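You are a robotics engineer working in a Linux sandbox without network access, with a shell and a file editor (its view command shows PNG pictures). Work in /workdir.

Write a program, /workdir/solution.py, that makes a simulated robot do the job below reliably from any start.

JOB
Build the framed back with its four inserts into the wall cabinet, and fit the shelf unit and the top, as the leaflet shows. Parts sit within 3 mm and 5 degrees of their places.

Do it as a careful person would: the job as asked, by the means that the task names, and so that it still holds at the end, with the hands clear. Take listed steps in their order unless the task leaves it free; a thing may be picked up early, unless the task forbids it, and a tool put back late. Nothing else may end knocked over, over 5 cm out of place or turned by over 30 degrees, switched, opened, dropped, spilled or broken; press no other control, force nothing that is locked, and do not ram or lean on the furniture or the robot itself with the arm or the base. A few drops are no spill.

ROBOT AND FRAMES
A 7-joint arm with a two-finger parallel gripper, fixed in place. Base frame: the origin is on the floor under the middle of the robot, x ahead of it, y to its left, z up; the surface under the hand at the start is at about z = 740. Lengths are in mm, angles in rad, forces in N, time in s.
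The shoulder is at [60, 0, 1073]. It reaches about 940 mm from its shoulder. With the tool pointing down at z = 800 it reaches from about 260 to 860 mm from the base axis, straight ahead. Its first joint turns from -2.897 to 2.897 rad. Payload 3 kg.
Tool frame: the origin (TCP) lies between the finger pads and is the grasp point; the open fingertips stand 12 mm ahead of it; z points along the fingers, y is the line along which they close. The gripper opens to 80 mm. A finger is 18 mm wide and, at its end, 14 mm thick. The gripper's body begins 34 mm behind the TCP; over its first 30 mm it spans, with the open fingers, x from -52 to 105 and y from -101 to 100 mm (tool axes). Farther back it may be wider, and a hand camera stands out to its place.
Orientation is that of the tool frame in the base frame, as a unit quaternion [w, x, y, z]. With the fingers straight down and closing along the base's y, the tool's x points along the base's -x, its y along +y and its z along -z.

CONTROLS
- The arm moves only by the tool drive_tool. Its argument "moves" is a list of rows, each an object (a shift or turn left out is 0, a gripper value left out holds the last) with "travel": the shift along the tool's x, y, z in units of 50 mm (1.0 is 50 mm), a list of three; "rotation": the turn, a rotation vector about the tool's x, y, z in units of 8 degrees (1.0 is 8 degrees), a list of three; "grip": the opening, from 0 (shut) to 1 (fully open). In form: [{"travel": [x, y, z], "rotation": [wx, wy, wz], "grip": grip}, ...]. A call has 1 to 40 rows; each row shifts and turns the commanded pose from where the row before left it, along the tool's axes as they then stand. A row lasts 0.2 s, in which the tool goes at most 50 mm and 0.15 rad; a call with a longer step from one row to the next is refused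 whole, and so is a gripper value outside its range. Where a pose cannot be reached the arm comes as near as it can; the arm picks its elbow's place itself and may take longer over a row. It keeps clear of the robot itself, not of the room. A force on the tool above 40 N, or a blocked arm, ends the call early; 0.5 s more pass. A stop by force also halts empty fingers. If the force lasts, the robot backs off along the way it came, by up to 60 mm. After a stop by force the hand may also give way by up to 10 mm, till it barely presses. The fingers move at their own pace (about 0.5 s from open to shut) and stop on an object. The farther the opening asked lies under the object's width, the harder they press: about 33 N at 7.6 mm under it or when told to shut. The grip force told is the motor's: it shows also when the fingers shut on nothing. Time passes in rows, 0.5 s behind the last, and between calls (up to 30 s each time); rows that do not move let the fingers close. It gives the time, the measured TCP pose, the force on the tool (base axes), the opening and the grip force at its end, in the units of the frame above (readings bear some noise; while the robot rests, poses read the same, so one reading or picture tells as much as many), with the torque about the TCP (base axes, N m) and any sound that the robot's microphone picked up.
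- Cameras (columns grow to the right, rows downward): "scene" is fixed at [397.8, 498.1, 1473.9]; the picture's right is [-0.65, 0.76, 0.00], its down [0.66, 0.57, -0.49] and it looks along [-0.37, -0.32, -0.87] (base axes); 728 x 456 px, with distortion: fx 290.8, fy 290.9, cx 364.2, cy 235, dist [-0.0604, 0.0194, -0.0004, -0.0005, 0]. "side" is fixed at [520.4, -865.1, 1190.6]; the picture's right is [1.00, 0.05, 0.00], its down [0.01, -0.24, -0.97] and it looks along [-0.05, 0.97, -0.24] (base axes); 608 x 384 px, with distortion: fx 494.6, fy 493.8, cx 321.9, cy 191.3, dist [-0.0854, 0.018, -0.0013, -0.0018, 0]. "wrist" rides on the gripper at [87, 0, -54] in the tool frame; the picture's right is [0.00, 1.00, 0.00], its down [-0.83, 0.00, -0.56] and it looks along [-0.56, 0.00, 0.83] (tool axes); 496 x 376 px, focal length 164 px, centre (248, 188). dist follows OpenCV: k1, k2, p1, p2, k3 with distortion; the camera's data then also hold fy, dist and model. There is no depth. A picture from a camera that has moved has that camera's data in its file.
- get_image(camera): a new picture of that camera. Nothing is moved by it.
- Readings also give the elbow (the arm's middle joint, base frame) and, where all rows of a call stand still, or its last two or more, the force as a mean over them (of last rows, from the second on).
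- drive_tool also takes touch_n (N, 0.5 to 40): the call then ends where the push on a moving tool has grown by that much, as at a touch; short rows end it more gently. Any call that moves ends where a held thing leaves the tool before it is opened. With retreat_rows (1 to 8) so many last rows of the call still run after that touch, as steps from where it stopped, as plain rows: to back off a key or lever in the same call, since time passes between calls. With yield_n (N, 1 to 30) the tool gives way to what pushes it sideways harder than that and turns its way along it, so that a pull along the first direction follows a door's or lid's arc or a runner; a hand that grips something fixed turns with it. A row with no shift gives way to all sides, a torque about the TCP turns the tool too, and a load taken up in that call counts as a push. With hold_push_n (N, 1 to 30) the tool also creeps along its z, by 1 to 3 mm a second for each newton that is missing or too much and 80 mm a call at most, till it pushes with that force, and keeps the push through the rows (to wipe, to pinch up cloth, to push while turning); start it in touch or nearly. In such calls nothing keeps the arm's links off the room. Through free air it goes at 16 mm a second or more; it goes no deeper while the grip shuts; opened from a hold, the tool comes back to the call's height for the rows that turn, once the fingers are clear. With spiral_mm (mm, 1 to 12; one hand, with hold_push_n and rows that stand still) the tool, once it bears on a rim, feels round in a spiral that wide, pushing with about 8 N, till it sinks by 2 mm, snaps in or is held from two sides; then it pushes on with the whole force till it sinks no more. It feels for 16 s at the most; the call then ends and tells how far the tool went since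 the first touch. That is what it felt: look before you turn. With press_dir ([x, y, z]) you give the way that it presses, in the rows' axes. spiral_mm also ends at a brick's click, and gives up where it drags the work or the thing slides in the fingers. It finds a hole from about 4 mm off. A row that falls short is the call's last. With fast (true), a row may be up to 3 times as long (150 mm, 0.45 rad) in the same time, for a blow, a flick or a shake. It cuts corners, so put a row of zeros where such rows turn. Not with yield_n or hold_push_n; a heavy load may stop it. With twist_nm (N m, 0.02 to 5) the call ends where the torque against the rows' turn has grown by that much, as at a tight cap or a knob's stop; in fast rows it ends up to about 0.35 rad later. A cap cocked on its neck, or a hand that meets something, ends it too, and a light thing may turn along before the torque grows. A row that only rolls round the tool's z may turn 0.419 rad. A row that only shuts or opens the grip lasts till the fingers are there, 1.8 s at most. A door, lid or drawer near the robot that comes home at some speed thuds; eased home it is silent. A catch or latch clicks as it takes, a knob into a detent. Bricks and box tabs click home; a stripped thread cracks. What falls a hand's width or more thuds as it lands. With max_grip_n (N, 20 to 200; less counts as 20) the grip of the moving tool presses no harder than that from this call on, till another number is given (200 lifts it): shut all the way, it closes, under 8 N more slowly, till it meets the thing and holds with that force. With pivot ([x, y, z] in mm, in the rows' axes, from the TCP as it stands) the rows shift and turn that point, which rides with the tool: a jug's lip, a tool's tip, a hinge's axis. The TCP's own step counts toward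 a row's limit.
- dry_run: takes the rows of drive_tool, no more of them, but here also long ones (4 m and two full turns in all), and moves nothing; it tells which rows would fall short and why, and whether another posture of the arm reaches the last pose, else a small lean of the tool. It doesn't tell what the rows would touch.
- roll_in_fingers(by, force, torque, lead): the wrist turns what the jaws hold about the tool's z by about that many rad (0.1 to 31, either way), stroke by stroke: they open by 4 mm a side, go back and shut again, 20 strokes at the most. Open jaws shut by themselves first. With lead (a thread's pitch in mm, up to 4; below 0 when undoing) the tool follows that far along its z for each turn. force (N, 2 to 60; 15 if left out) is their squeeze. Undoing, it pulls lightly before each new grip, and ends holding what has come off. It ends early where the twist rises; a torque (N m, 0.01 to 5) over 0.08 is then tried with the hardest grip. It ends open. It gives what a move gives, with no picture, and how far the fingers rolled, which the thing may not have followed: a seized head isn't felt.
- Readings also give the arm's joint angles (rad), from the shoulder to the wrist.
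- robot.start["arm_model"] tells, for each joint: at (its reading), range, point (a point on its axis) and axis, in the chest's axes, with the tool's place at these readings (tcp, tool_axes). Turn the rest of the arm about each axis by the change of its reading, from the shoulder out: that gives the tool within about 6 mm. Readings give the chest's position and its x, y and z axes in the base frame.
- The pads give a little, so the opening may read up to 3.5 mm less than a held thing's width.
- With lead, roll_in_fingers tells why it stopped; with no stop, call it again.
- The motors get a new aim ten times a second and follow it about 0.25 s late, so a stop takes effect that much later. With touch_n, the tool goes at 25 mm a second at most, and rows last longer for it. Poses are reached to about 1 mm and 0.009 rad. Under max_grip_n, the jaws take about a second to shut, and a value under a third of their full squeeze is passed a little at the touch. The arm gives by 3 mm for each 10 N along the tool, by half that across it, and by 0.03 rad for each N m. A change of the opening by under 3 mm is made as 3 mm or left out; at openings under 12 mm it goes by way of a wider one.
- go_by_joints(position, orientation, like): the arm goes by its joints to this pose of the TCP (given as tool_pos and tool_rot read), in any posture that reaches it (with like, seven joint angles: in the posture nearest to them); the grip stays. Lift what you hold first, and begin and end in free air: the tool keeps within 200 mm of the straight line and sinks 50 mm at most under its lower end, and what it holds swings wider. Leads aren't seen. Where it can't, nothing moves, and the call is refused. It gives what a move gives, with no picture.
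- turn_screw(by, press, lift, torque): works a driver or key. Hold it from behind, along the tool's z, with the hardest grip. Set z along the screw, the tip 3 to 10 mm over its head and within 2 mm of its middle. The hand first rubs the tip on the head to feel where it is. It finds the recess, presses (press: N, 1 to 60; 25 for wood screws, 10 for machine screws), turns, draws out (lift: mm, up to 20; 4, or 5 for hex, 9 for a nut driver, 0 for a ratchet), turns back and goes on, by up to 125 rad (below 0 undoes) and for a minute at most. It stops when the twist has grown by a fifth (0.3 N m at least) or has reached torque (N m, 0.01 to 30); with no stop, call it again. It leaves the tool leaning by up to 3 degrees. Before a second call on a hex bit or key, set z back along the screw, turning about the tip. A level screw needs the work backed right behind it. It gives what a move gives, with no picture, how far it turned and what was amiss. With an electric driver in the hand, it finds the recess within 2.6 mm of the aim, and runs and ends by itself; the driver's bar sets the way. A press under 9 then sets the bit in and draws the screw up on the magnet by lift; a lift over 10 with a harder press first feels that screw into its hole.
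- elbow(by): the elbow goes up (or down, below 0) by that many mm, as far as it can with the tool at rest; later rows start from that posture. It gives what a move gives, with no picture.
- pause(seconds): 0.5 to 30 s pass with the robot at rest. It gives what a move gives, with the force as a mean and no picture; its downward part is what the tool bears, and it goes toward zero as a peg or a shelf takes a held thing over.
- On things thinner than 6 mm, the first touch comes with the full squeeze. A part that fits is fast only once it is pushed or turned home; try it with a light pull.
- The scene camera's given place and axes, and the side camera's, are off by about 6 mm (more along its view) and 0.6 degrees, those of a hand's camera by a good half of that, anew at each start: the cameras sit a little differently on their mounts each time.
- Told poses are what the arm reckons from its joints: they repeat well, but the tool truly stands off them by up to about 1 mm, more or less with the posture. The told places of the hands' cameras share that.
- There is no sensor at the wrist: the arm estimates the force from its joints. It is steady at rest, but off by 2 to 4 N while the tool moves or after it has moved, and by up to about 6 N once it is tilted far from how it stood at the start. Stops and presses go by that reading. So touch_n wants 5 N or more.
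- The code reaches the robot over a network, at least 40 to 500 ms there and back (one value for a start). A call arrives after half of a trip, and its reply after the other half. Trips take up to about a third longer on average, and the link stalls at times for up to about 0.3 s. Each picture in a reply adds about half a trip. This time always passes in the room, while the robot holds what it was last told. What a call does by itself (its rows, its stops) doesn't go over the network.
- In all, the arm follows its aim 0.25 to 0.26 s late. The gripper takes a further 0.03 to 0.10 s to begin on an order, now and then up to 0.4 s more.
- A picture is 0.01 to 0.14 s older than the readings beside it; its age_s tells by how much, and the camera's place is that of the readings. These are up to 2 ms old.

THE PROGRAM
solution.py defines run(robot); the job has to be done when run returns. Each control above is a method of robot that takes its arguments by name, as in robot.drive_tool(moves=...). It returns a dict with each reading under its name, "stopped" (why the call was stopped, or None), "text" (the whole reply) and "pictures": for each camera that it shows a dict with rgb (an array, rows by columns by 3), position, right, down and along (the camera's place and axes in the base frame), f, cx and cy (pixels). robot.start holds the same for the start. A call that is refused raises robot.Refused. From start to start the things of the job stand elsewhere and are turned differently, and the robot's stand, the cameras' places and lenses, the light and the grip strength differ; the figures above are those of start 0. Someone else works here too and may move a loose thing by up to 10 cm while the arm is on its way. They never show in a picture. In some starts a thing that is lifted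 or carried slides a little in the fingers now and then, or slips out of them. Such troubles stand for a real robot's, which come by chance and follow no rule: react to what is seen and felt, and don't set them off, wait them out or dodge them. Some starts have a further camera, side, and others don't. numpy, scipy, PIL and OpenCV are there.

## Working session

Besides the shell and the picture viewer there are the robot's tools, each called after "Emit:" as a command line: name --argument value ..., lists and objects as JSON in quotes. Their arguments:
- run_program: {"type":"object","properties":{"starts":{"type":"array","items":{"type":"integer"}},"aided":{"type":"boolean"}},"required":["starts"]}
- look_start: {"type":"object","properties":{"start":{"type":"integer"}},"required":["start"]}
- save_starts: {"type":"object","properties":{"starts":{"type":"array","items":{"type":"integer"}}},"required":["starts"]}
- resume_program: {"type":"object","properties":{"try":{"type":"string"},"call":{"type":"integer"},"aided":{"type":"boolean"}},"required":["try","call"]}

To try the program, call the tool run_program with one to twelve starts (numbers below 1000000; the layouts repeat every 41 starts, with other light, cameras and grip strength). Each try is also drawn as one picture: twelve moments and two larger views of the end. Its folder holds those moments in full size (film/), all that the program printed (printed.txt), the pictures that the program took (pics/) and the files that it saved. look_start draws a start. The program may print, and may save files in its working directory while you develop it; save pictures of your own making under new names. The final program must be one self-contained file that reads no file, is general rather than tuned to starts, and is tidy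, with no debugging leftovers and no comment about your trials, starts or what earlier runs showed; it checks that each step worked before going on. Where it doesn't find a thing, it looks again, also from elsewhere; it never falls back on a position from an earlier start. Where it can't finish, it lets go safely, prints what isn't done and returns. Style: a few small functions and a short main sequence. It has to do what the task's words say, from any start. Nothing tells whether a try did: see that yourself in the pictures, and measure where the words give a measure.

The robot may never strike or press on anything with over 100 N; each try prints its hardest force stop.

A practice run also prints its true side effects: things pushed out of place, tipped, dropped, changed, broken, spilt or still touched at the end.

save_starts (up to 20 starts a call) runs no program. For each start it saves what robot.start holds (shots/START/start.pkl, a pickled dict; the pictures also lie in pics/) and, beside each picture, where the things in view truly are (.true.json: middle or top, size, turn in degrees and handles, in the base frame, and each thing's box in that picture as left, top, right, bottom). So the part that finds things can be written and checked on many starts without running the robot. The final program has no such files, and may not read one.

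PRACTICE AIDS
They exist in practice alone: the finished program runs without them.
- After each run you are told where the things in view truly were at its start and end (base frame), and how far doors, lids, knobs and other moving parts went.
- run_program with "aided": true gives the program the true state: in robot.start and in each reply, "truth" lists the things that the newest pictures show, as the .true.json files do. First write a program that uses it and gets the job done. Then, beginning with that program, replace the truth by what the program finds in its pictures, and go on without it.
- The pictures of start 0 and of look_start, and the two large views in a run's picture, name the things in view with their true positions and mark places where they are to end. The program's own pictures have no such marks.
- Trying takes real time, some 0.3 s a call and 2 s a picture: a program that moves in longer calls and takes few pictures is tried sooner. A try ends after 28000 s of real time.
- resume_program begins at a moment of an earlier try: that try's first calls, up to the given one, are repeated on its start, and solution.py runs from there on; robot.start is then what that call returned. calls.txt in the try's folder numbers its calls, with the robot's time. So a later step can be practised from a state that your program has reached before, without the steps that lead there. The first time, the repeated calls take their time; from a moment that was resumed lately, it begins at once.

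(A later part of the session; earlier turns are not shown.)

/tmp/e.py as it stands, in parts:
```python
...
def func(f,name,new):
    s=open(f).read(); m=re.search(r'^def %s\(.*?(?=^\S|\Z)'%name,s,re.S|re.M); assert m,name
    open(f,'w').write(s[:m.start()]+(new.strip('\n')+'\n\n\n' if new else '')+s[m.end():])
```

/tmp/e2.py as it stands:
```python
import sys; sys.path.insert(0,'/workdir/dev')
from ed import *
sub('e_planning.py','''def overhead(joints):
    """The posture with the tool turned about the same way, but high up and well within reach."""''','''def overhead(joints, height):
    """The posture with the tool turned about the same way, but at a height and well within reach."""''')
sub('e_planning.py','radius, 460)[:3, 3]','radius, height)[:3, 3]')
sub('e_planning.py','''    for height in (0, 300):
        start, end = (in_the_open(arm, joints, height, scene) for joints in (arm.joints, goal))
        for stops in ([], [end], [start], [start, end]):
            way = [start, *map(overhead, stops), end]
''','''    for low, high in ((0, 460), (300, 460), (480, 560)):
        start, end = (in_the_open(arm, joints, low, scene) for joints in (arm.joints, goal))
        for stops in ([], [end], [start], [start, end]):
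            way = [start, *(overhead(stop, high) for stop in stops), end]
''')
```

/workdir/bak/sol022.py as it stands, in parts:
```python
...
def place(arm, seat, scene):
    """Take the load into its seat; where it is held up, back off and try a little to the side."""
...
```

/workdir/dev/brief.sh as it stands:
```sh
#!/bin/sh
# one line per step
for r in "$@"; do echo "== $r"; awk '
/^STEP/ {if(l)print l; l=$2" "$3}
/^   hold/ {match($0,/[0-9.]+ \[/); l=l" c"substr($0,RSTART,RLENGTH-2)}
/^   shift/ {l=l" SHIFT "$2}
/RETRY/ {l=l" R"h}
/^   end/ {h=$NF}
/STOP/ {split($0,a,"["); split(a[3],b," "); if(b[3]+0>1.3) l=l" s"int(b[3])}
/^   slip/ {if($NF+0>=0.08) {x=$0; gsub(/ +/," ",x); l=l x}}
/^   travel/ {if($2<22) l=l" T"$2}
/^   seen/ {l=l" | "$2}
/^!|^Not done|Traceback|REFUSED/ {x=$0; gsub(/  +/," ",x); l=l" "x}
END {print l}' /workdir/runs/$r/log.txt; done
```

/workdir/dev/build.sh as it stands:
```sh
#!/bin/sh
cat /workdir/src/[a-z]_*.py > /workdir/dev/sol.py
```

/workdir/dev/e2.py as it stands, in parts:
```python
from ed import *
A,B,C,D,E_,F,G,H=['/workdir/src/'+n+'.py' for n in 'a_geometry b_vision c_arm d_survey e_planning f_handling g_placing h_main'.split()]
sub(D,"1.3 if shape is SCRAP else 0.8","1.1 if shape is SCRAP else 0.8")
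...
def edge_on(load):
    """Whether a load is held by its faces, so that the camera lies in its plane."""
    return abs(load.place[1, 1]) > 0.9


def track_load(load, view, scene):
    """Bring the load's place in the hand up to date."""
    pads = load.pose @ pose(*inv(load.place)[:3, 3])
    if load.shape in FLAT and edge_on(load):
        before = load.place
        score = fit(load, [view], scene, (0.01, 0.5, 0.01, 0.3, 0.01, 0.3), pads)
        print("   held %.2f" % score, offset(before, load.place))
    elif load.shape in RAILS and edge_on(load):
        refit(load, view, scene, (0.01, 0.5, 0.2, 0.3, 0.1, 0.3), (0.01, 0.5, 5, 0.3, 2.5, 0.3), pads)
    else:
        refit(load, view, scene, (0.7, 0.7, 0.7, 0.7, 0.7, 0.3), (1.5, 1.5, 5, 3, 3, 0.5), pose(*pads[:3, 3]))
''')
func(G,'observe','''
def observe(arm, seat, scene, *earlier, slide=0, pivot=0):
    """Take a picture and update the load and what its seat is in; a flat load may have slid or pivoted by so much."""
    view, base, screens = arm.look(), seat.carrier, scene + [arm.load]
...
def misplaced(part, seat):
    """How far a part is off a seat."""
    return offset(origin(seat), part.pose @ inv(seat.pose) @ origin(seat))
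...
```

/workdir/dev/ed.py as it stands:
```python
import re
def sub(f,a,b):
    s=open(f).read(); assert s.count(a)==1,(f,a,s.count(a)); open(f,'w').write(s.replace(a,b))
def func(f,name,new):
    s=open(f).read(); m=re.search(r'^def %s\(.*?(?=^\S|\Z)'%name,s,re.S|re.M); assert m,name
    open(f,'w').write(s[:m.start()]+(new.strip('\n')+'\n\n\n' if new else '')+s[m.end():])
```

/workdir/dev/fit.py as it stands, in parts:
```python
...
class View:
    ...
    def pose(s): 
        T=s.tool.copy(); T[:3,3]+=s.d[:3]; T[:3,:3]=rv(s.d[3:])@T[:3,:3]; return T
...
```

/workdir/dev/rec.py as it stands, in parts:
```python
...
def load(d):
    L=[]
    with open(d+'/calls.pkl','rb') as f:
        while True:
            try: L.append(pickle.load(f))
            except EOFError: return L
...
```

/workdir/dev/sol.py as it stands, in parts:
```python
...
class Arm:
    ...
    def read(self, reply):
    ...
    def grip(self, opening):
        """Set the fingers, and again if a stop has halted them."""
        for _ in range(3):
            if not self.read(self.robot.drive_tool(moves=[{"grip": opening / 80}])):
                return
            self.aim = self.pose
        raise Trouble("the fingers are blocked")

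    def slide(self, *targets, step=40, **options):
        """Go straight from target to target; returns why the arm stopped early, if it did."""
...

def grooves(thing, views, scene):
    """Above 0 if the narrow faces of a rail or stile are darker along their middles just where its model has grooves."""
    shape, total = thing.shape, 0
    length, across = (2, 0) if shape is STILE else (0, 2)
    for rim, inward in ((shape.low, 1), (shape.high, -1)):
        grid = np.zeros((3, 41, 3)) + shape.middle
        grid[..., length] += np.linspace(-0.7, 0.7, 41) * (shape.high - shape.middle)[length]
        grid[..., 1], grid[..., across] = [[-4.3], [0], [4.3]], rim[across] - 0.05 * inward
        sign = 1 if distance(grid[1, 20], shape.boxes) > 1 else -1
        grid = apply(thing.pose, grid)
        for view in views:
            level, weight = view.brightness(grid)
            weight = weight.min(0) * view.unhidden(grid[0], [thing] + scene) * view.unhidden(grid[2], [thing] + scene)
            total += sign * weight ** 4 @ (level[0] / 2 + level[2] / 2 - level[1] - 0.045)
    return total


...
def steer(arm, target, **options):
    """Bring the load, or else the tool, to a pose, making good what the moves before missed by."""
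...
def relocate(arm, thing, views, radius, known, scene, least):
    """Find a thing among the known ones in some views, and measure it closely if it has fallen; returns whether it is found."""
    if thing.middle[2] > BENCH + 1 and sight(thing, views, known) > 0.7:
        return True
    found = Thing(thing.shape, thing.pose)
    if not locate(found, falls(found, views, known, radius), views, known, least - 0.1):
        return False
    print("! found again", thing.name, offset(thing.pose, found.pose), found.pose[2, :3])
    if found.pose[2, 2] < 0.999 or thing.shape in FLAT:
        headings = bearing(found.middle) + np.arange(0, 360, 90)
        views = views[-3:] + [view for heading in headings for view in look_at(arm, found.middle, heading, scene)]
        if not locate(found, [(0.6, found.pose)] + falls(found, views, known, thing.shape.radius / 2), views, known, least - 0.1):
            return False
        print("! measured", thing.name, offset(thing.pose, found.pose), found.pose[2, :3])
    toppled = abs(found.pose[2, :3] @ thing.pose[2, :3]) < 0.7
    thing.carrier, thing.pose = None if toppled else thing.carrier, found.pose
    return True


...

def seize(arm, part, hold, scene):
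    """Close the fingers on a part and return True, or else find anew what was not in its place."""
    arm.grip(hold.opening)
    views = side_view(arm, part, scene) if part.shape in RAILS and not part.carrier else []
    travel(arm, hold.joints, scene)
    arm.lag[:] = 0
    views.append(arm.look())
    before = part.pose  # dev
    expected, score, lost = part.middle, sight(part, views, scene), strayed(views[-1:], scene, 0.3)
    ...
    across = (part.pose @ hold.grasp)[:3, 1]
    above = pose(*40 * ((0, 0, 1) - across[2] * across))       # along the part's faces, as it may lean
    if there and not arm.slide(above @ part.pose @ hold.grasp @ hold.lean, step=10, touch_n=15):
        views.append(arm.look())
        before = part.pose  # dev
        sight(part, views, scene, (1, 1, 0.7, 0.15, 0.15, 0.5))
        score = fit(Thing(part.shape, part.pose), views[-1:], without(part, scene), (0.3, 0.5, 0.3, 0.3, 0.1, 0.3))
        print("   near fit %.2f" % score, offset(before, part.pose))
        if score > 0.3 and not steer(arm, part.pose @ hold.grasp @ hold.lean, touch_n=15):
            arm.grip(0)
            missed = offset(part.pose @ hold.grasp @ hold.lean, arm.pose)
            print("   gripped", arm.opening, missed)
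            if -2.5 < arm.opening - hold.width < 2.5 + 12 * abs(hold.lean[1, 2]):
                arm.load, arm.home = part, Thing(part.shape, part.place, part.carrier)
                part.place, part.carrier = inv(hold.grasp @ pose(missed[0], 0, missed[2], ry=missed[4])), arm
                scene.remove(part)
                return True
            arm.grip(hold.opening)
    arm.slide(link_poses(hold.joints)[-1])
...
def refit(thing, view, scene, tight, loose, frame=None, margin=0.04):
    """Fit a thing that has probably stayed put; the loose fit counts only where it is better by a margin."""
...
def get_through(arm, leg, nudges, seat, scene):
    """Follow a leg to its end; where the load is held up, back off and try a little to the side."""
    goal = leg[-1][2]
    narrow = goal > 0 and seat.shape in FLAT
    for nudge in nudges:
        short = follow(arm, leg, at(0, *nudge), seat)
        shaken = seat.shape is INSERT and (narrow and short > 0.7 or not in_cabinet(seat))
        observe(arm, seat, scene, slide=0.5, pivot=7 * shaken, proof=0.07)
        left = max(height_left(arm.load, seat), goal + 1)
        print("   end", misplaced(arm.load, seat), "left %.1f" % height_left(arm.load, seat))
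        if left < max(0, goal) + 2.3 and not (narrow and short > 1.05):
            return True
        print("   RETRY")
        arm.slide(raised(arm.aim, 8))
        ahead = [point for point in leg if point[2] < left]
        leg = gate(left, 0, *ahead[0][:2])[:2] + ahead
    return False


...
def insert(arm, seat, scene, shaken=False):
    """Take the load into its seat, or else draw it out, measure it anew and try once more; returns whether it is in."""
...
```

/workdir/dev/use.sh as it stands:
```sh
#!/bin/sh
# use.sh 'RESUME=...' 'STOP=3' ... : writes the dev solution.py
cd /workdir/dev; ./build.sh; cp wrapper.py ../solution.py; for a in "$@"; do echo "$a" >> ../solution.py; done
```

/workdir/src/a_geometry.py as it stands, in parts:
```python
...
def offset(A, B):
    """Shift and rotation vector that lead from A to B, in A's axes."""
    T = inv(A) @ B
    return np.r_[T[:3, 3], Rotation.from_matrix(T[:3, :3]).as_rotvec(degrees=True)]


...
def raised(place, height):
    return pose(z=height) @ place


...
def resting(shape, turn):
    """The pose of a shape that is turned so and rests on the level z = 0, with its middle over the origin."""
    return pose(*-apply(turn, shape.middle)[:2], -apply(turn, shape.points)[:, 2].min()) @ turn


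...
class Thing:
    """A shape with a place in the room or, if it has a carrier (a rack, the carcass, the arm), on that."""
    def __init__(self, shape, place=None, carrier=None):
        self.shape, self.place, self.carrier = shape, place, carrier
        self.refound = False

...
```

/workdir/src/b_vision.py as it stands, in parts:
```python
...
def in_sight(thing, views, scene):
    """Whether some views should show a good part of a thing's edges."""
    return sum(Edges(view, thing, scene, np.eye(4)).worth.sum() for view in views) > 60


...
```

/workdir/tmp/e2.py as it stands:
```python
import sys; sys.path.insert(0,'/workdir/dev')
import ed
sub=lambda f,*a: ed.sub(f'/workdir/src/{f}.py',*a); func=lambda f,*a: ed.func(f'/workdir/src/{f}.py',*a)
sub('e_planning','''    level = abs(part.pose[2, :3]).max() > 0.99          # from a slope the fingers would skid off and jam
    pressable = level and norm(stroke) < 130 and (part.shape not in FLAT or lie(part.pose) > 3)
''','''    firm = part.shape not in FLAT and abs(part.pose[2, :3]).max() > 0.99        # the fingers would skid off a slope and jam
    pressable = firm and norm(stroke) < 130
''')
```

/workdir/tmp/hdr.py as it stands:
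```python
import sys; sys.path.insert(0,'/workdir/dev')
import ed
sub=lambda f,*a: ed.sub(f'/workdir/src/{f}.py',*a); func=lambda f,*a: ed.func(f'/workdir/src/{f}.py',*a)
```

```bash
cd /workdir && (cat tmp/hdr.py; cat <<'E'
sub('a_geometry','self.refound = False','self.refound = self.fallen = False')
sub('d_survey','def grooves(thing, views, scene):','def grooves(thing, views, scene, contrast=0.045):')
sub('d_survey','- level[1] - 0.045)','- level[1] - contrast)')
sub('f_handling','''    thing.carrier, thing.pose = None if toppled else thing.carrier, found.pose
''','''    thing.carrier, thing.pose = None if toppled else thing.carrier, found.pose
    thing.fallen = True
''')
sub('f_handling','''def seize(arm, part, hold, scene):''','''def mistaken(part, views, scene):
    """Whether a rail or stile that stands again after a fall has its groove on the other side; its place is then put right."""
    if not (part.fallen and part.shape in (BOTTOM_RAIL, TOP_RAIL, STILE) and lie(part.pose) < 4):
        return False
    print("   groove %.1f" % grooves(part, views, scene, 0.15))
    if wrong := grooves(part, views, scene, 0.15) < -2:
        print("! mistaken")
        part.place = part.place @ (pose(2, rz=180) if part.shape is STILE else resting(part.shape, LIES[1]))
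    return wrong


def seize(arm, part, hold, scene):''')
sub('f_handling','''        if score > 0.3 and not steer(arm, part.pose @ hold.grasp @ hold.lean, touch_n=15):
            arm.grip(0)
            missed = offset(part.pose @ hold.grasp @ hold.lean, arm.pose)''','''        tool = part.pose @ hold.grasp @ hold.lean
        if score > 0.3 and not mistaken(part, views, scene) and not steer(arm, tool, touch_n=15):
            arm.grip(0)
            missed = offset(tool, arm.pose)''')
sub('g_placing','''    else:
        refit(load, view, scene, (0.7, 0.7, 0.7, 0.7, 0.7, 0.3), (1.5, 1.5, 5, 3, 3, 0.5), pose(*pads[:3, 3]))
''','''    elif refit(load, view, scene, (0.7, 0.7, 0.7, 0.7, 0.7, 0.3), (1.5, 1.5, 5, 3, 3, 0.5), pose(*pads[:3, 3])) < 0.6:
        load.pose = sagged(load, view, scene)
''')
sub('g_placing','''def track_load(''','''def sagged(load, view, scene):
    """The pose of a bulky load that may have slid or pivoted far in the fingers, if the view shows it clearly."""
    pads, best = view.tool @ pose(z=5), (0.7, load.pose)
    for z, turn in itertools.product((2, -5, -12), range(-42, 43, 7)):
        twin = Thing(load.shape, raised(pads, z) @ pose(ry=turn) @ inv(pads) @ load.pose)
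        score = [fit(twin, [view], scene, (0.5, 0.5, 3 * share, 2 * share, 3 * share, 0.5), pads) for share in (1, 0.4)][-1]
        if score > best[0] and in_sight(twin, [view], scene):
            best = score, twin.pose
    print("   sagged %.2f" % best[0], offset(pads, best[1] @ inv(load.pose) @ pads))
    return best[1]


def track_load(''')
sub('g_placing','''        print("   RETRY")
        arm.slide(raised(arm.aim, 8))''','''        print("   RETRY")
        inward = -misplaced(arm.load, seat)[0] * np.sign(seat.place[0, 3])
        if seat.shape is STILE and goal < 0 and inward > 3.5:       # its upper end has pushed the wall away
            print("! leaning", inward)
            arm.load.place = arm.load.place @ pose(ry=np.degrees(inward / 150))
        arm.slide(raised(arm.aim, 8))''')
E
) > tmp/e2.py; python3 tmp/e2.py; dev/use.sh "RESUME='/workdir/runs/048_start490/state710.pkl'"; tail -3 solution.py
```

```text
    finally: sol.install,sol.survey,sol.fetch,sol.choose_part,sol.build=install,survey,fetch,choose,build
def run(robot): rec.wrap(main,robot)
RESUME='/workdir/runs/048_start490/state710.pkl'
```

```bash
cd /workdir && dev/use.sh "S_=int(os.getcwd().split('start')[-1])" "RESUME={490:'/workdir/runs/048_start490/state710.pkl',488:'/workdir/runs/048_start488/state146.pkl',484:'/workdir/runs/048_start484/state663.pkl'}[S_]" "STOP={490:99,488:3,484:12}[S_]"
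```

```text
(no output)
```

Emit:
resume_program --try "048_start488" --call 146

```text
start 488: the program ran to its end; ended at 592 s after 157 calls; force stops 0; side effects: none; picture: runs/049_start488/film.png
truly, at the start (base frame, mm): wall cabinet carcass middle [378.0, 381.0, 847.0], turned -103.0 degrees; long rail middle [453.0, 777.0, 755.0], turned -164.0 degrees; long rail middle [462.0, 633.0, 755.0], turned -2.0 degrees; tenoned rail middle [424.0, 581.0, 754.0], turned 3.0 degrees; long stile middle [420.0, 702.0, 828.0], turned 90.0 degrees; short muntin middle [312.0, 702.0, 785.0], turned -90.0 degrees; long stile middle [474.0, 702.0, 828.0], turned -90.0 degrees; short muntin middle [366.0, 702.0, 785.0], turned -90.0 degrees; cherry insert middle [460.0, 78.0, 777.0], turned -90.0 degrees; cherry insert middle [410.0, 78.0, 777.0], turned -90.0 degrees; cherry insert middle [360.0, 78.0, 777.0], turned -90.0 degrees; cherry insert middle [310.0, 78.0, 777.0], turned -90.0 degrees; shelf unit middle [564.0, 62.0, 788.0], turned -86.0 degrees; cabinet top board middle [597.0, 338.0, 759.0], turned -92.0 degrees; scrap tray middle [383.0, -65.0, 751.0], turned -90.0 degrees
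truly, at the end (base frame, mm): wall cabinet carcass middle [378.0, 398.0, 847.0], turned -106.0 degrees; long rail middle [333.0, 410.0, 762.0], turned 74.0 degrees; long rail middle [753.0, 401.0, 755.0], turned 58.0 degrees; tenoned rail middle [353.0, 578.0, 754.0], turned 2.0 degrees; long stile middle [369.0, 537.0, 849.0], turned 74.0 degrees; short muntin middle [312.0, 702.0, 785.0], turned -90.0 degrees; long stile middle [298.0, 283.0, 849.0], turned -106.0 degrees; short muntin middle [366.0, 702.0, 785.0], turned -90.0 degrees; cherry insert middle [460.0, 78.0, 777.0], turned -90.0 degrees; cherry insert middle [410.0, 78.0, 777.0], turned -90.0 degrees; cherry insert middle [360.0, 78.0, 777.0], turned -90.0 degrees; cherry insert middle [310.0, 78.0, 777.0], turned -90.0 degrees; shelf unit middle [564.0, 62.0, 788.0], turned -86.0 degrees; cabinet top board middle [597.0, 338.0, 759.0], turned -92.0 degrees; split insert middle [678.0, 78.0, 742.0], turned -90.0 degrees; cabinet leaflet middle [735.0, 734.0, 873.0], turned -93.0 degrees
! leaning 7.2801273415748256
! stopped
real 286 s, waiting 193 s, 157 calls
```

Emit:
resume_program --try "048_start490" --call 710

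```text
start 490: the program ran to its end; ended at 1242 s after 72 calls; force stops 0; side effects: none; picture: runs/050_start490/film.png
truly, at the start (base frame, mm): wall cabinet carcass middle [465.0, 335.0, 847.0], turned -43.0 degrees; long rail middle [356.0, 497.0, 755.0], turned 45.0 degrees; long rail middle [298.0, 544.0, 755.0], turned 46.0 degrees; tenoned rail middle [324.0, 529.0, 754.0], turned 45.0 degrees; long stile middle [225.0, 581.0, 828.0], turned 135.0 degrees; short muntin middle [148.0, 505.0, 785.0], turned -45.0 degrees; long stile middle [263.0, 619.0, 828.0], turned -45.0 degrees; short muntin middle [187.0, 543.0, 785.0], turned -45.0 degrees; cherry insert middle [694.0, 168.0, 777.0], turned -45.0 degrees; cherry insert middle [659.0, 133.0, 777.0], turned -45.0 degrees; cherry insert middle [624.0, 98.0, 777.0], turned -45.0 degrees; cherry insert middle [588.0, 62.0, 777.0], turned -45.0 degrees; shelf unit middle [775.0, 216.0, 788.0], turned -24.0 degrees; cabinet top board middle [662.0, 499.0, 759.0], turned -125.0 degrees
truly, at the end (base frame, mm): wall cabinet carcass middle [470.0, 330.0, 847.0], turned -41.0 degrees; long rail middle [440.0, 296.0, 762.0], turned 138.0 degrees; long rail middle [440.0, 296.0, 936.0], turned 138.0 degrees; tenoned rail middle [440.0, 295.0, 849.0], turned 138.0 degrees; long stile middle [538.0, 208.0, 849.0], turned -42.0 degrees; short muntin middle [440.0, 296.0, 892.0], turned -41.0 degrees; long stile middle [341.0, 383.0, 849.0], turned 140.0 degrees; short muntin middle [440.0, 295.0, 806.0], turned -41.0 degrees; cherry insert middle [391.0, 339.0, 805.0], turned -42.0 degrees; cherry insert middle [489.0, 252.0, 805.0], turned 138.0 degrees; cherry insert middle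 [391.0, 339.0, 891.0], turned -42.0 degrees; cherry insert middle [488.0, 253.0, 891.0], turned -42.0 degrees; shelf unit middle [524.0, 290.0, 798.0], turned -41.0 degrees; cabinet top board middle [471.0, 330.0, 964.0], turned -41.0 degrees; split insert middle [849.0, 322.0, 742.0], turned -45.0 degrees
! found again top [ 0.09 14.52  0.18 -0.29  0.14 -0.05] [-0.  0.  1.]
! end
real 97 s, waiting 86 s, 72 calls
```

```bash
cd /workdir && grep -E "fit top|sagged|glimpse|end |RETRY|seen" runs/050_start490/log.txt | cut -c1-160; dev/brief.sh 049_start488
```

```text
   fit top 0.35 [ 0.21  0.25 -0.7   0.6   0.98 -0.84] 0.43 [-0.53 -0.67 -6.85 -1.45 -7.01 -1.33]
   sagged 0.96 [  2.     0.12  -2.98   3.55 -17.44   0.41]
   glimpse True [ 0.19 -0.04 -1.2  -0.   -0.   -0.09]
   fit top 0.86 [-0.03 -0.03  0.73 -0.25  0.18 -0.02] 0.86 [-0.   -0.    1.16 -0.4   0.3  -0.02]
   fit top 0.89 [ 0.08  0.09  0.34 -0.32  0.08  0.05] 0.90 [ 0.96 -0.71  0.42 -0.36  0.06  0.03]
   end [ 0.4   0.42 -0.97 -0.16 -0.01  0.07] left -0.8
   seen 0.67 [-0.3   0.23  0.43  0.14 -0.38 -0.06] [ 1.4   0.28 -1.18  0.   -0.    0.15]
== 049_start488
1 stile c3.1 slip [-11. 2.2] 0.54 0.38 +0.27 slip [-4. 4.2] 0.66 0.38 +0.38 s6 s6 R6.3 ! leaning 7.2801273415748256 | 0.46
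2 stile c19.7 | 0.42 SHIFT middle SHIFT top ! stopped
```

```bash
cd /workdir && cat > dev/t135.py <<'E'
import glob,re,collections
n=0; lows=[]
for f in sorted(glob.glob('/workdir/runs/0[34]*/log.txt')):
    L=open(f).read().split('\n'); run=f.split('/')[-2]
    if run<'033': continue
    fresh=False
    for i,l in enumerate(L):
        if l.startswith('   hold '): hold=re.sub(' +',' ',l[l.index('['):l.index(']')+1]); fresh=2
        m=re.match(r'   fit (\w+ rail) (\d\.\d+) \[(.*?)\] (\d\.\d+) \[(.*?)\]',l)
        if m and fresh:
            fresh-=1; n+=1; v=list(map(float,m[5].split())); lows.append(float(m[4]))
            if float(m[4])<0.6 or (float(m[4])>float(m[2])+0.04 and (abs(v[2])>5 or abs(v[4])>3)): print(run,m[1],hold,m[2],m[4],v[2],v[4])
import numpy as np; print(n,np.percentile(lows,[1,2,5,10,50]))
E
python3 dev/t135.py | cut -c1-140
```

```text
035_start268 top rail [-25. 0. -25. 0. 0. 0.] 0.58 0.95 -4.66 -4.72
035_start281 middle rail [-25. 0. -25. 0. 0. 0.] 0.44 0.93 -5.58 -5.0
036_start305 middle rail [ 25. 0. -25. -0. -0. -180.] 0.53 0.56 -0.5 -1.13
036_start305 middle rail [ 25. 0. -25. -0. -0. -180.] 0.55 0.59 -0.46 -1.04
036_start305 top rail [ -0. 0. -18. -0. -0. -180.] 0.90 0.53 2.28 -5.89
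036_start326 middle rail [-25. 0. -25. 0. 24. 0.] 0.43 0.54 -19.79 -6.14
036_start326 middle rail [-25. 0. -25. 0. 24. 0.] 0.57 0.79 0.33 -6.64
037_start337 top rail [-128. 0. -22. 0. 42. 0.] 0.56 0.97 -2.07 -3.95
037_start365 bottom rail [ 75. 0. -25. -0. -0. -180.] 0.49 0.81 0.45 4.61
037_start365 bottom rail [ 75. 0. -25. -0. -0. -180.] 0.54 0.82 1.31 4.64
041_start378 top rail [ 25. 0. -25. 0. 0. 0.] 0.57 0.93 -3.64 5.12
041_start399 middle rail [-25. 0. -25. 0. 24. 0.] 0.52 0.53 -1.32 2.34
041_start399 middle rail [-25. 0. -25. 0. 24. 0.] 0.59 0.59 -1.42 1.94
041_start406 bottom rail [-75. 0. -25. 0. 0. 0.] 0.38 0.79 -11.81 -1.46
042_start421 top rail [ 25. 0. -25. 0. 0. 0.] 0.51 0.95 -6.49 5.98
043_start426 middle rail [ 25. 0. -25. 37.42 0. -176.07] 0.59 0.58 0.27 -1.3
043_start430 middle rail [ 58.5 -11.34 -14. -85.58 32.85 -32.85] 0.45 0.38 0.02 -0.32
045_start456 bottom rail [ -0. 0. -25. 0. 0. 0.] 0.63 0.76 5.3 0.35
045_start459 middle rail [ 25. 0. -25. -0. -0. -180.] 0.46 0.94 -2.94 3.48
046_start462 bottom rail [ -81. 11.34 -15. -39.46 -102.8 102.8 ] 0.34 0.84 -2.44 -8.53
047_start474 bottom rail [128. 0. -22. -64.51 -0. 168.04] 0.33 0.40 13.91 -3.91
047_start474 bottom rail [128. 0. -22. -64.51 -0. 168.04] 0.31 0.38 15.72 -3.48
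047_start474 bottom rail [ 101. 11.34 -15. -39.46 -102.8 102.8 ] 0.47 0.88 3.37 -6.16
047_start474 bottom rail [ 81. 11.34 -15. -39.46 -102.8 102.8 ] 0.45 0.88 3.52 -6.56
776 [0.5875 0.66   0.73   0.78   0.88  ]
```

```bash
cd /workdir && (cat tmp/hdr.py; cat <<'E'
func('g_placing','track_load','''def track_load(load, view, scene):
    """Bring the load's place in the hand up to date."""
    pads, near, score = load.pose @ pose(*inv(load.place)[:3, 3]), gap(load, scene[0]) < 5, 1
    if load.shape in FLAT and edge_on(load):
        before = load.place  # dev
        fit(load, [view], scene, (0.01, 0.5, 0.01, 0.3, 0.01, 0.3), pads)
        print("   held", offset(before, load.place))
    elif load.shape in RAILS and edge_on(load):
        margin = 0.12 if near else 0.04         # the grooves' edges look like the rail's own
        score = refit(load, view, scene, (0.01, 0.5, 0.2, 0.3, 0.1, 0.3), (0.01, 0.5, 5, 0.3, 2.5, 0.3), pads, margin)
    else:
        score = refit(load, view, scene, (0.7, 0.7, 0.7, 0.7, 0.7, 0.3), (1.5, 1.5, 5, 3, 3, 0.5), pose(*pads[:3, 3]))
    if score < 0.6 and not near:
        load.pose = sagged(load, view, scene)
''')
sub('g_placing','The pose of a bulky load that','The pose of a load that')
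E
) > tmp/e2.py; python3 tmp/e2.py; dev/use.sh 'GYM=lambda s:[(n,"route") for n in (["bottom","muntin","top r","middle"]*2)[s%4:s%4+3]]'; cp -r src bak/src_run051; python3 -c "
import sys; sys.path.insert(0,'dev'); import sol"; df -h /workdir | tail -1
```

```text
/dev/vda        252G  3.9G   78G   5% /
```

Emit:
run_program --starts '[497,498,499,500,501,502,503,504,505,506,507,508]'

```text
start 497: the program ran to its end; ended at 1931 s after 965 calls; force stops 0; side effects: none; picture: runs/051_start497/film.png
truly, at the start (base frame, mm): 
truly, at the end (base frame, mm): wall cabinet carcass middle [335.0, 408.0, 847.0], turned 136.0 degrees; long rail middle [213.0, 574.0, 755.0], turned 41.0 degrees; long rail middle [800.0, 522.0, 746.0], turned 109.0 degrees; tenoned rail middle [293.0, 574.0, 764.0], turned 10.0 degrees; long stile middle [83.0, 652.0, 828.0], turned 135.0 degrees; short muntin middle [37.0, 543.0, 746.0], turned -63.0 degrees; long stile middle [122.0, 690.0, 828.0], turned -45.0 degrees; short muntin middle [45.0, 614.0, 785.0], turned -45.0 degrees; cherry insert middle [553.0, 239.0, 777.0], turned -45.0 degrees; cherry insert middle [518.0, 204.0, 777.0], turned -45.0 degrees; cherry insert middle [482.0, 168.0, 777.0], turned -45.0 degrees; cherry insert middle [447.0, 133.0, 777.0], turned -45.0 degrees; shelf unit middle [644.0, 279.0, 788.0], turned 51.0 degrees; cabinet top board middle [575.0, 593.0, 759.0], turned -98.0 degrees; cabinet leaflet middle [275.0, 894.0, 873.0], turned -46.0 degrees
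580.69 759.51] [ 0. -0. -1.] [-35.73  -4.42  -0.  ] False
! rake middle rail [120.   547.67 795.39] [ 0.25 -0.19 -0.95] [35.67  4.87  0.  ] False
! rake middle rail [142.58 556.92 802.48] [ 0.55  0.09 -0.83] [35.49  6.04  0.  ] False
! rake middle rail [287.24 534.96 780.86] [-0.46  0.32 -0.83] [20.9  29.31  0.  ] False
! found again middle rail [  63.45    0.41   32.2     0.2    48.56 -173.15] [-0.14  0.99  0.07]
! measured middle rail [63.51 -0.78 30.29 15.5  -0.15  0.5 ] [ 0.13 -0.97 -0.2 ]
! FAIL middle the hand cannot get at the middle rail
! stopped
real 2049 s, waiting 979 s, 965 calls

start 498: the program ran to its end; ended at 1274 s after 666 calls; force stops 0; side effects: none; picture: runs/051_start498/film.png
truly, at the start (base frame, mm): 
truly, at the end (base frame, mm): wall cabinet carcass middle [431.0, 417.0, 847.0], turned 115.0 degrees; long rail middle [312.0, 553.0, 755.0], turned 34.0 degrees; long rail middle [545.0, 465.0, 755.0], turned 103.0 degrees; tenoned rail middle [300.0, 703.0, 746.0], turned 58.0 degrees; long stile middle [190.0, 687.0, 828.0], turned 135.0 degrees; short muntin middle [113.0, 611.0, 785.0], turned -45.0 degrees; long stile middle [228.0, 725.0, 828.0], turned -45.0 degrees; short muntin middle [151.0, 649.0, 785.0], turned -45.0 degrees; cherry insert middle [659.0, 274.0, 777.0], turned -45.0 degrees; cherry insert middle [624.0, 239.0, 777.0], turned -45.0 degrees; cherry insert middle [588.0, 204.0, 777.0], turned -45.0 degrees; cherry insert middle [553.0, 168.0, 777.0], turned -45.0 degrees; shelf unit middle [772.0, 329.0, 788.0], turned -41.0 degrees; cabinet top board middle [649.0, 612.0, 759.0], turned -89.0 degrees
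48] [ 0.17  0.26 -0.95] [-26.92 -23.91   0.  ] False
! rake middle rail [182.03 576.91 756.03] [-0.  0. -1.] [26.56 24.3   0.  ] False
! rake middle rail [204.03 531.49 756.33] [-0.  0. -1.] [19.03 30.56  0.  ] False
! rake middle rail [211.85 558.23 759.2 ] [ 0.3   0.07 -0.95] [18.88 30.65  0.  ] False
! FAIL middle the middle rail cannot be picked up
! practice drop route
! dropped bottom rail at [ 339.75  574.39 1041.42] home [301.38 586.43 754.54]
! found again bottom rail [ 72.25  15.21   0.38   0.05   0.15 -13.52] [ 0. -0.  1.]
! OK bottom
! stopped
real 1443 s, waiting 681 s, 666 calls

start 499: the program ran to its end; ended at 1649 s after 833 calls; force stops 0; side effects: none; picture: runs/051_start499/film.png
truly, at the start (base frame, mm): 
truly, at the end (base frame, mm): 
.06] [0. 1. 0.]
! measured middle rail [ 105.3    -1.43   -0.49   -0.08 -179.67   -0.06] [-0.  1.  0.]
! FAIL middle the middle rail cannot be picked up
! practice drop route
! dropped bottom rail at [ 339.59  490.76 1043.53] home [295.96 525.01 755.96]
! found again bottom rail [ 0.95 -0.45  8.   92.6   3.1   2.92] [ 0.    1.   -0.04]
! measured bottom rail [   1.01   -0.75    6.42   -4.26  123.41 -127.26] [-0.   -1.    0.03]
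! stood up bottom rail 2
! mistaken
! stood up bottom rail 0
! OK bottom
! FAIL muntin the hand cannot get at the muntin
! stopped
real 1744 s, waiting 927 s, 833 calls

start 500: the program ran to its end; ended at 932 s after 487 calls; force stops 0; side effects: none; picture: runs/051_start500/film.png
truly, at the start (base frame, mm): 
truly, at the end (base frame, mm): wall cabinet carcass middle [384.0, 296.0, 847.0], turned -46.0 degrees; long rail middle [266.0, 513.0, 746.0], turned 42.0 degrees; long rail middle [305.0, 491.0, 758.0], turned 24.0 degrees; tenoned rail middle [244.0, 527.0, 754.0], turned 42.0 degrees; long stile middle [154.0, 581.0, 828.0], turned 135.0 degrees; short muntin middle [203.0, 375.0, 746.0], turned -49.0 degrees; long stile middle [192.0, 619.0, 828.0], turned -45.0 degrees; short muntin middle [116.0, 543.0, 785.0], turned -45.0 degrees; cherry insert middle [624.0, 168.0, 777.0], turned -45.0 degrees; cherry insert middle [588.0, 133.0, 777.0], turned -45.0 degrees; cherry insert middle [553.0, 98.0, 777.0], turned -45.0 degrees; cherry insert middle [518.0, 62.0, 777.0], turned -45.0 degrees; shelf unit middle [697.0, 234.0, 788.0], turned -25.0 degrees; cabinet top board middle [527.0, 443.0, 759.0], turned -45.0 degrees; scrap tray middle [670.0, 13.0, 751.0], turned -45.0 degrees
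 34.15  0.  ] False
! found again muntin [ -0.14   6.57  89.67 170.32 -14.42   0.22] [-0.18 -0.98  0.  ]
! measured muntin [-0.47 -7.34 10.64 -9.39  0.33 -1.35] [-0.03  1.    0.  ]
! FAIL muntin the hand cannot get at the muntin
! practice drop route
! dropped top rail at [305.08 502.86 974.84] home [246.46 591.34 754.  ]
! found again bottom rail [  -4.38   48.22   16.5   -19.76 -112.71  119.78] [-0.01 -1.    0.06]
! measured bottom rail [  -4.05   48.41   17.21  -20.03 -115.77  116.94] [-0.   -1.    0.01]
! FAIL top r the top rail is not found
! stopped
real 1177 s, waiting 471 s, 487 calls

start 501: the program ran to its end; ended at 915 s after 554 calls; force stops 0; side effects: none; picture: runs/051_start501/film.png
truly, at the start (base frame, mm): 
truly, at the end (base frame, mm): wall cabinet carcass middle [383.0, 361.0, 847.0], turned -39.0 degrees; long rail middle [275.0, 304.0, 755.0], turned -38.0 degrees; long rail middle [244.0, 498.0, 761.0], turned 24.0 degrees; tenoned rail middle [351.0, 332.0, 760.0], turned 140.0 degrees; long stile middle [119.0, 617.0, 828.0], turned 135.0 degrees; short muntin middle [17.0, 516.0, 780.0], turned 135.0 degrees; long stile middle [157.0, 655.0, 828.0], turned -45.0 degrees; short muntin middle [80.0, 578.0, 785.0], turned -43.0 degrees; cherry insert middle [588.0, 204.0, 777.0], turned -45.0 degrees; cherry insert middle [553.0, 168.0, 777.0], turned -45.0 degrees; cherry insert middle [518.0, 133.0, 777.0], turned -45.0 degrees; cherry insert middle [482.0, 98.0, 777.0], turned -45.0 degrees; shelf unit middle [664.0, 260.0, 788.0], turned -35.0 degrees; cabinet top board middle [508.0, 490.0, 759.0], turned -46.0 degrees
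4  45.82   0.  ] False
! OK muntin
! practice drop route
! dropped top rail at [ 242.88  496.85 1009.7 ] home [158.94 565.1  754.38]
! found again top rail [18.8   1.38 21.76  1.01 -1.8   2.02] [0.04 0.01 1.  ]
! OK top r
! practice drop route
! dropped middle rail at [ 352.19  334.86 1013.98] home [206.72 562.62 753.83]
! found again middle rail [  -0.73    0.21   36.74    2.82 -152.53  -90.15] [ 0.  1. -0.]
! measured middle rail [  -0.7    -0.12   36.22    2.86 -152.5   -90.15] [-0.  1. -0.]
! FAIL middle the hand cannot get at the middle rail
! stopped
real 995 s, waiting 519 s, 554 calls

start 502: the program ran to its end; ended at 1600 s after 952 calls; force stops 0; side effects: none; picture: runs/051_start502/film.png
truly, at the start (base frame, mm): wall cabinet carcass middle [380.0, 365.0, 847.0], turned -50.0 degrees; long rail middle [276.0, 543.0, 755.0], turned 41.0 degrees; long rail middle [189.0, 603.0, 755.0], turned 47.0 degrees; tenoned rail middle [247.0, 585.0, 754.0], turned 40.0 degrees; long stile middle [119.0, 617.0, 828.0], turned 135.0 degrees; short muntin middle [42.0, 540.0, 785.0], turned -45.0 degrees; long stile middle [157.0, 655.0, 828.0], turned -45.0 degrees; short muntin middle [81.0, 578.0, 785.0], turned -45.0 degrees; cherry insert middle [588.0, 204.0, 777.0], turned -45.0 degrees; cherry insert middle [553.0, 168.0, 777.0], turned -45.0 degrees; cherry insert middle [518.0, 133.0, 777.0], turned -45.0 degrees; cherry insert middle [482.0, 98.0, 777.0], turned -45.0 degrees; shelf unit middle [770.0, 213.0, 788.0], turned -152.0 degrees; cabinet top board middle [560.0, 522.0, 759.0], turned -29.0 degrees
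truly, at the end (base frame, mm): wall cabinet carcass middle [379.0, 365.0, 847.0], turned -50.0 degrees; long rail middle [236.0, 325.0, 755.0], turned -60.0 degrees; long rail middle [168.0, 561.0, 755.0], turned 41.0 degrees; tenoned rail middle [427.0, 464.0, 746.0], turned -47.0 degrees; long stile middle [119.0, 617.0, 828.0], turned 135.0 degrees; short muntin middle [42.0, 540.0, 785.0], turned -45.0 degrees; long stile middle [157.0, 655.0, 828.0], turned -45.0 degrees; short muntin middle [81.0, 578.0, 785.0], turned -45.0 degrees; cherry insert middle [588.0, 204.0, 777.0], turned -45.0 degrees; cherry insert middle [553.0, 168.0, 777.0], turned -45.0 degrees; cherry insert middle [518.0, 133.0, 777.0], turned -45.0 degrees; cherry insert middle [482.0, 98.0, 777.0], turned -45.0 degrees; shelf unit middle [770.0, 213.0, 788.0], turned -152.0 degrees; cabinet top board middle [560.0, 522.0, 759.0], turned -29.0 degrees
562.85 320.5  760.91] [ 0.21 -0.22 -0.95] [-24.77  26.12   0.  ] False
! rake middle rail [540.67 344.44 758.86] [ 0.21 -0.22 -0.95] [-24.76  26.13   0.  ] False
! FAIL middle the middle rail cannot be picked up
! practice drop route
! dropped bottom rail at [ 298.18  449.66 1031.92] home [253.35 570.4  753.36]
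! found again bottom rail [-89.05  23.09  23.52 -71.53 -77.85  88.88] [-0.08 -1.   -0.03]
! measured bottom rail [-88.81  23.52  24.36 -72.63 -79.48  88.06] [-0.08 -1.   -0.06]
! stood up bottom rail 2
! stood up bottom rail 0
! OK bottom
! stopped
real 1783 s, waiting 979 s, 952 calls

start 503: the program ran to its end; ended at 866 s after 567 calls; force stops 0; side effects: none; picture: runs/051_start503/film.png
truly, at the start (base frame, mm): wall cabinet carcass middle [354.0, 329.0, 847.0], turned 128.0 degrees; long rail middle [286.0, 578.0, 755.0], turned 42.0 degrees; long rail middle [220.0, 609.0, 755.0], turned 46.0 degrees; tenoned rail middle [253.0, 600.0, 754.0], turned 45.0 degrees; long stile middle [154.0, 652.0, 828.0], turned 135.0 degrees; short muntin middle [78.0, 576.0, 785.0], turned -45.0 degrees; long stile middle [192.0, 690.0, 828.0], turned -45.0 degrees; short muntin middle [116.0, 614.0, 785.0], turned -45.0 degrees; cherry insert middle [624.0, 239.0, 777.0], turned -45.0 degrees; cherry insert middle [588.0, 204.0, 777.0], turned -45.0 degrees; cherry insert middle [553.0, 168.0, 777.0], turned -45.0 degrees; cherry insert middle [518.0, 133.0, 777.0], turned -45.0 degrees; shelf unit middle [796.0, 311.0, 788.0], turned -26.0 degrees; cabinet top board middle [594.0, 480.0, 759.0], turned -116.0 degrees
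truly, at the end (base frame, mm): 
hdraw
! found again middle rail [-125.35   68.04  -25.38   43.04  -98.41  -97.37] [0. 1. 0.]
! measured middle rail [-125.51   67.89  -25.43   42.96  -98.41  -97.3 ] [0. 1. 0.]
! practice drop route
! dropped bottom rail at [ 406.65  380.6  1015.51] home [279.49 579.13 771.91]
! found again bottom rail [ 16.29  44.64  35.94  87.16 -22.29 -22.37] [0.   1.   0.01]
! measured bottom rail [  2.06  18.3   34.91 -87.76  22.18 -22.41] [ 0.   -1.    0.01]
! stood up bottom rail 3
! stood up bottom rail 0
! OK bottom
! FAIL muntin the muntin is not found
! stopped
real 1163 s, waiting 726 s, 567 calls

start 504: the program ran to its end; ended at 1782 s after 880 calls; force stops 0; side effects: wc rail high was dropped, not set down; wc rail low was dropped, not set down; picture: runs/051_start504/film.png
truly, at the start (base frame, mm): 
truly, at the end (base frame, mm): wall cabinet carcass middle [374.0, 347.0, 847.0], turned -40.0 degrees; long rail middle [675.0, 558.0, 753.0], turned 104.0 degrees; long rail middle [649.0, 383.0, 746.0], turned 44.0 degrees; tenoned rail middle [218.0, 564.0, 754.0], turned 45.0 degrees; long stile middle [119.0, 617.0, 828.0], turned 135.0 degrees; short muntin middle [42.0, 540.0, 785.0], turned -45.0 degrees; long stile middle [157.0, 655.0, 828.0], turned -45.0 degrees; short muntin middle [81.0, 578.0, 785.0], turned -45.0 degrees; cherry insert middle [588.0, 204.0, 777.0], turned -45.0 degrees; cherry insert middle [553.0, 168.0, 777.0], turned -45.0 degrees; cherry insert middle [518.0, 133.0, 777.0], turned -45.0 degrees; cherry insert middle [482.0, 98.0, 777.0], turned -45.0 degrees; shelf unit middle [680.0, 241.0, 788.0], turned -60.0 degrees; cabinet top board middle [522.0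, 504.0, 759.0], turned -46.0 degrees; split insert middle [743.0, 356.0, 742.0], turned -46.0 degrees
  10.9    14.    -88.74] [-0.01 -1.   -0.03]
! rake top rail [723.96 481.44 757.7 ] [ 0.29  0.1  -0.95] [-12.12  33.9    0.  ] False
! dropped top rail at [741.89 575.19 994.79] home [741.89 574.92 745.49]
! dropped top rail at [729.31 578.14 973.87] home [730.37 578.47 745.48]
! found again top rail [-1.15 -1.45 20.23 -3.99 10.45  0.96] [-0.01 -1.   -0.07]
! measured top rail [   3.93   -0.22   49.93 -179.23   -0.45   16.19] [-0.  1.  0.]
! stood up top rail 3
! withdraw
! put back
! stood up top rail 3
! FAIL top r the top rail does not go in
! stopped
real 1895 s, waiting 1221 s, 880 calls

start 505: the program ran to its end; ended at 1719 s after 906 calls; force stops 0; side effects: none; picture: runs/051_start505/film.png
truly, at the start (base frame, mm): 
truly, at the end (base frame, mm): wall cabinet carcass middle [587.0, 374.0, 847.0], turned -46.0 degrees; long rail middle [494.0, 565.0, 755.0], turned 44.0 degrees; long rail middle [379.0, 548.0, 755.0], turned 64.0 degrees; tenoned rail middle [485.0, 418.0, 760.0], turned -2.0 degrees; long stile middle [331.0, 617.0, 828.0], turned 135.0 degrees; short muntin middle [576.0, 206.0, 746.0], turned -32.0 degrees; long stile middle [369.0, 655.0, 828.0], turned -40.0 degrees; short muntin middle [293.0, 578.0, 785.0], turned -45.0 degrees; cherry insert middle [800.0, 204.0, 777.0], turned -45.0 degrees; cherry insert middle [765.0, 168.0, 777.0], turned -45.0 degrees; cherry insert middle [730.0, 133.0, 777.0], turned -45.0 degrees; cherry insert middle [694.0, 98.0, 777.0], turned -45.0 degrees; shelf unit middle [864.0, 256.0, 788.0], turned -47.0 degrees; cabinet top board middle [704.0, 478.0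, 759.0], turned -45.0 degrees
il [ -0.24  -1.21 -28.79  -0.12  -0.13  -0.09] [-0.  1. -0.]
! rake middle rail [572.99 462.94 775.46] [-0.56 -0.05 -0.83] [-29.32 -20.9    0.  ] False
! rake middle rail [625.22 449.2  774.86] [-0.31 -0.01 -0.95] [-34.44 -10.48   0.  ] False
! rake middle rail [649.16 419.87 772.57] [ 0. -0. -1.] [-36.     0.21   0.  ] False
! rake middle rail [343.37 410.86 772.49] [ 0.  0. -1.] [36.    0.24  0.  ] False
! rake middle rail [652.12 404.8  775.54] [-0.22 -0.22 -0.95] [-36.    -0.27   0.  ] False
! FAIL middle the middle rail cannot be picked up
! stopped
real 1704 s, waiting 1021 s, 906 calls

start 506: the program ran to its end; ended at 1752 s after 1001 calls; force stops 0; side effects: none; picture: runs/051_start506/film.png
truly, at the start (base frame, mm): wall cabinet carcass middle [375.0, 443.0, 847.0], turned 110.0 degrees; long rail middle [252.0, 633.0, 755.0], turned 44.0 degrees; long rail middle [204.0, 701.0, 755.0], turned 49.0 degrees; tenoned rail middle [192.0, 628.0, 754.0], turned -135.0 degrees; long stile middle [154.0, 723.0, 828.0], turned 135.0 degrees; short muntin middle [78.0, 646.0, 785.0], turned -45.0 degrees; long stile middle [192.0, 761.0, 828.0], turned -45.0 degrees; short muntin middle [116.0, 684.0, 785.0], turned -45.0 degrees; cherry insert middle [624.0, 310.0, 777.0], turned -45.0 degrees; cherry insert middle [588.0, 274.0, 777.0], turned -45.0 degrees; cherry insert middle [553.0, 239.0, 777.0], turned -45.0 degrees; cherry insert middle [518.0, 204.0, 777.0], turned -45.0 degrees; shelf unit middle [750.0, 328.0, 788.0], turned 47.0 degrees; cabinet top board middle [539.0, 568.0, 759.0], turned -45.0 degrees; scrap tray middle [670.0, 154.0, 751.0], turned -45.0 degrees
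truly, at the end (base frame, mm): wall cabinet carcass middle [375.0, 442.0, 847.0], turned 110.0 degrees; long rail middle [164.0, 584.0, 755.0], turned 61.0 degrees; long rail middle [1.0, 666.0, 755.0], turned 120.0 degrees; tenoned rail middle [481.0, 453.0, 746.0], turned 114.0 degrees; long stile middle [154.0, 723.0, 828.0], turned 135.0 degrees; short muntin middle [78.0, 646.0, 785.0], turned -45.0 degrees; long stile middle [192.0, 761.0, 828.0], turned -45.0 degrees; short muntin middle [116.0, 684.0, 785.0], turned -45.0 degrees; cherry insert middle [624.0, 310.0, 777.0], turned -45.0 degrees; cherry insert middle [588.0, 274.0, 777.0], turned -45.0 degrees; cherry insert middle [553.0, 239.0, 777.0], turned -45.0 degrees; cherry insert middle [518.0, 204.0, 777.0], turned -45.0 degrees; shelf unit middle [750.0, 328.0, 788.0], turned 47.0 degrees; cabinet top board middle [541.0, 568.0, 759.0], turned -45.0 degrees
 middle rail [463.54 461.2  766.  ] [-0.  0. -1.] [ 33.77 -12.48   0.  ] True
! rake middle rail [543.27 427.96 757.62] [ 0. -0. -1.] [-29.41  20.76   0.  ] False
! FAIL middle the middle rail cannot be picked up
! practice drop route
! dropped bottom rail at [ 403.53  521.27 1035.02] home [252.91 632.88 754.71]
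! found again bottom rail [  -4.91   55.83   34.94  -24.72  112.12 -113.41] [ 0. -1.  0.]
! measured bottom rail [   8.19   28.71   34.54   26.53 -114.12 -112.83] [0. 1. 0.]
! stood up bottom rail 2
! stood up bottom rail 0
! OK bottom
! stopped
real 1819 s, waiting 1157 s, 1001 calls

start 507: the program ran to its end; ended at 838 s after 462 calls; force stops 0; side effects: none; picture: runs/051_start507/film.png
truly, at the start (base frame, mm): 
truly, at the end (base frame, mm): 
64 -23.06  -0.  ] False
! rake middle rail [209.17 320.74 755.54] [ 0.  0. -1.] [20.86 29.34  0.  ] False
! rake middle rail [211.97 346.03 757.51] [ 0.19 -0.24 -0.95] [28.01 22.61  0.  ] False
! FAIL middle the arm finds no free way
! practice drop route
! dropped bottom rail at [ 392.2   256.82 1014.01] home [323.64 533.45 754.82]
! found again bottom rail [ -2.64 -87.03  14.86  -0.07  -0.04  -9.71] [0. 0. 1.]
! OK bottom
! rake muntin [118.27 525.05 785.46] [ 0.49 -0.55 -0.67] [ 23.94 -26.88   0.  ] False
! FAIL muntin the muntin is not found
! stopped
real 1076 s, waiting 457 s, 462 calls

start 508: the program ran to its end; ended at 1742 s after 919 calls; force stops 0; side effects: none; picture: runs/051_start508/film.png
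truly, at the start (base frame, mm): 
truly, at the end (base frame, mm): wall cabinet carcass middle [344.0, 413.0, 847.0], turned -44.0 degrees; long rail middle [255.0, 292.0, 755.0], turned 158.0 degrees; long rail middle [126.0, 481.0, 755.0], turned 39.0 degrees; tenoned rail middle [229.0, 634.0, 746.0], turned 41.0 degrees; long stile middle [83.0, 652.0, 828.0], turned 135.0 degrees; short muntin middle [176.0, 422.0, 746.0], turned -142.0 degrees; long stile middle [122.0, 690.0, 828.0], turned -45.0 degrees; short muntin middle [45.0, 614.0, 785.0], turned -45.0 degrees; cherry insert middle [553.0, 239.0, 777.0], turned -45.0 degrees; cherry insert middle [518.0, 204.0, 777.0], turned -45.0 degrees; cherry insert middle [482.0, 168.0, 777.0], turned -45.0 degrees; cherry insert middle [447.0, 133.0, 777.0], turned -45.0 degrees; shelf unit middle [640.0, 273.0, 788.0], turned -36.0 degrees; cabinet top board middle [501.0, 528.0, 759.0], turned 148.0 degrees
2   0.  ] False
! rake muntin [100.51 506.66 760.84] [-0.05 -0.31 -0.95] [ 21.39 -28.95   0.  ] False
! rake muntin [113.68 486.43 758.09] [ 0.  0. -1.] [ 21.87 -28.59   0.  ] False
! FAIL muntin the muntin cannot be picked up
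! practice drop route
! dropped top rail at [ 206.76  526.81 1010.45] home [151.44 618.48 754.39]
! found again top rail [ 55.46 -95.55  23.17  36.68 112.14 102.23] [ 0.    1.   -0.09]
! measured top rail [  73.12  -70.87   20.35  -34.69 -106.8   106.51] [-0. -1. -0.]
! stood up top rail 2
! stood up top rail 0
! OK top r
! stopped
real 2112 s, waiting 1004 s, 919 calls
```

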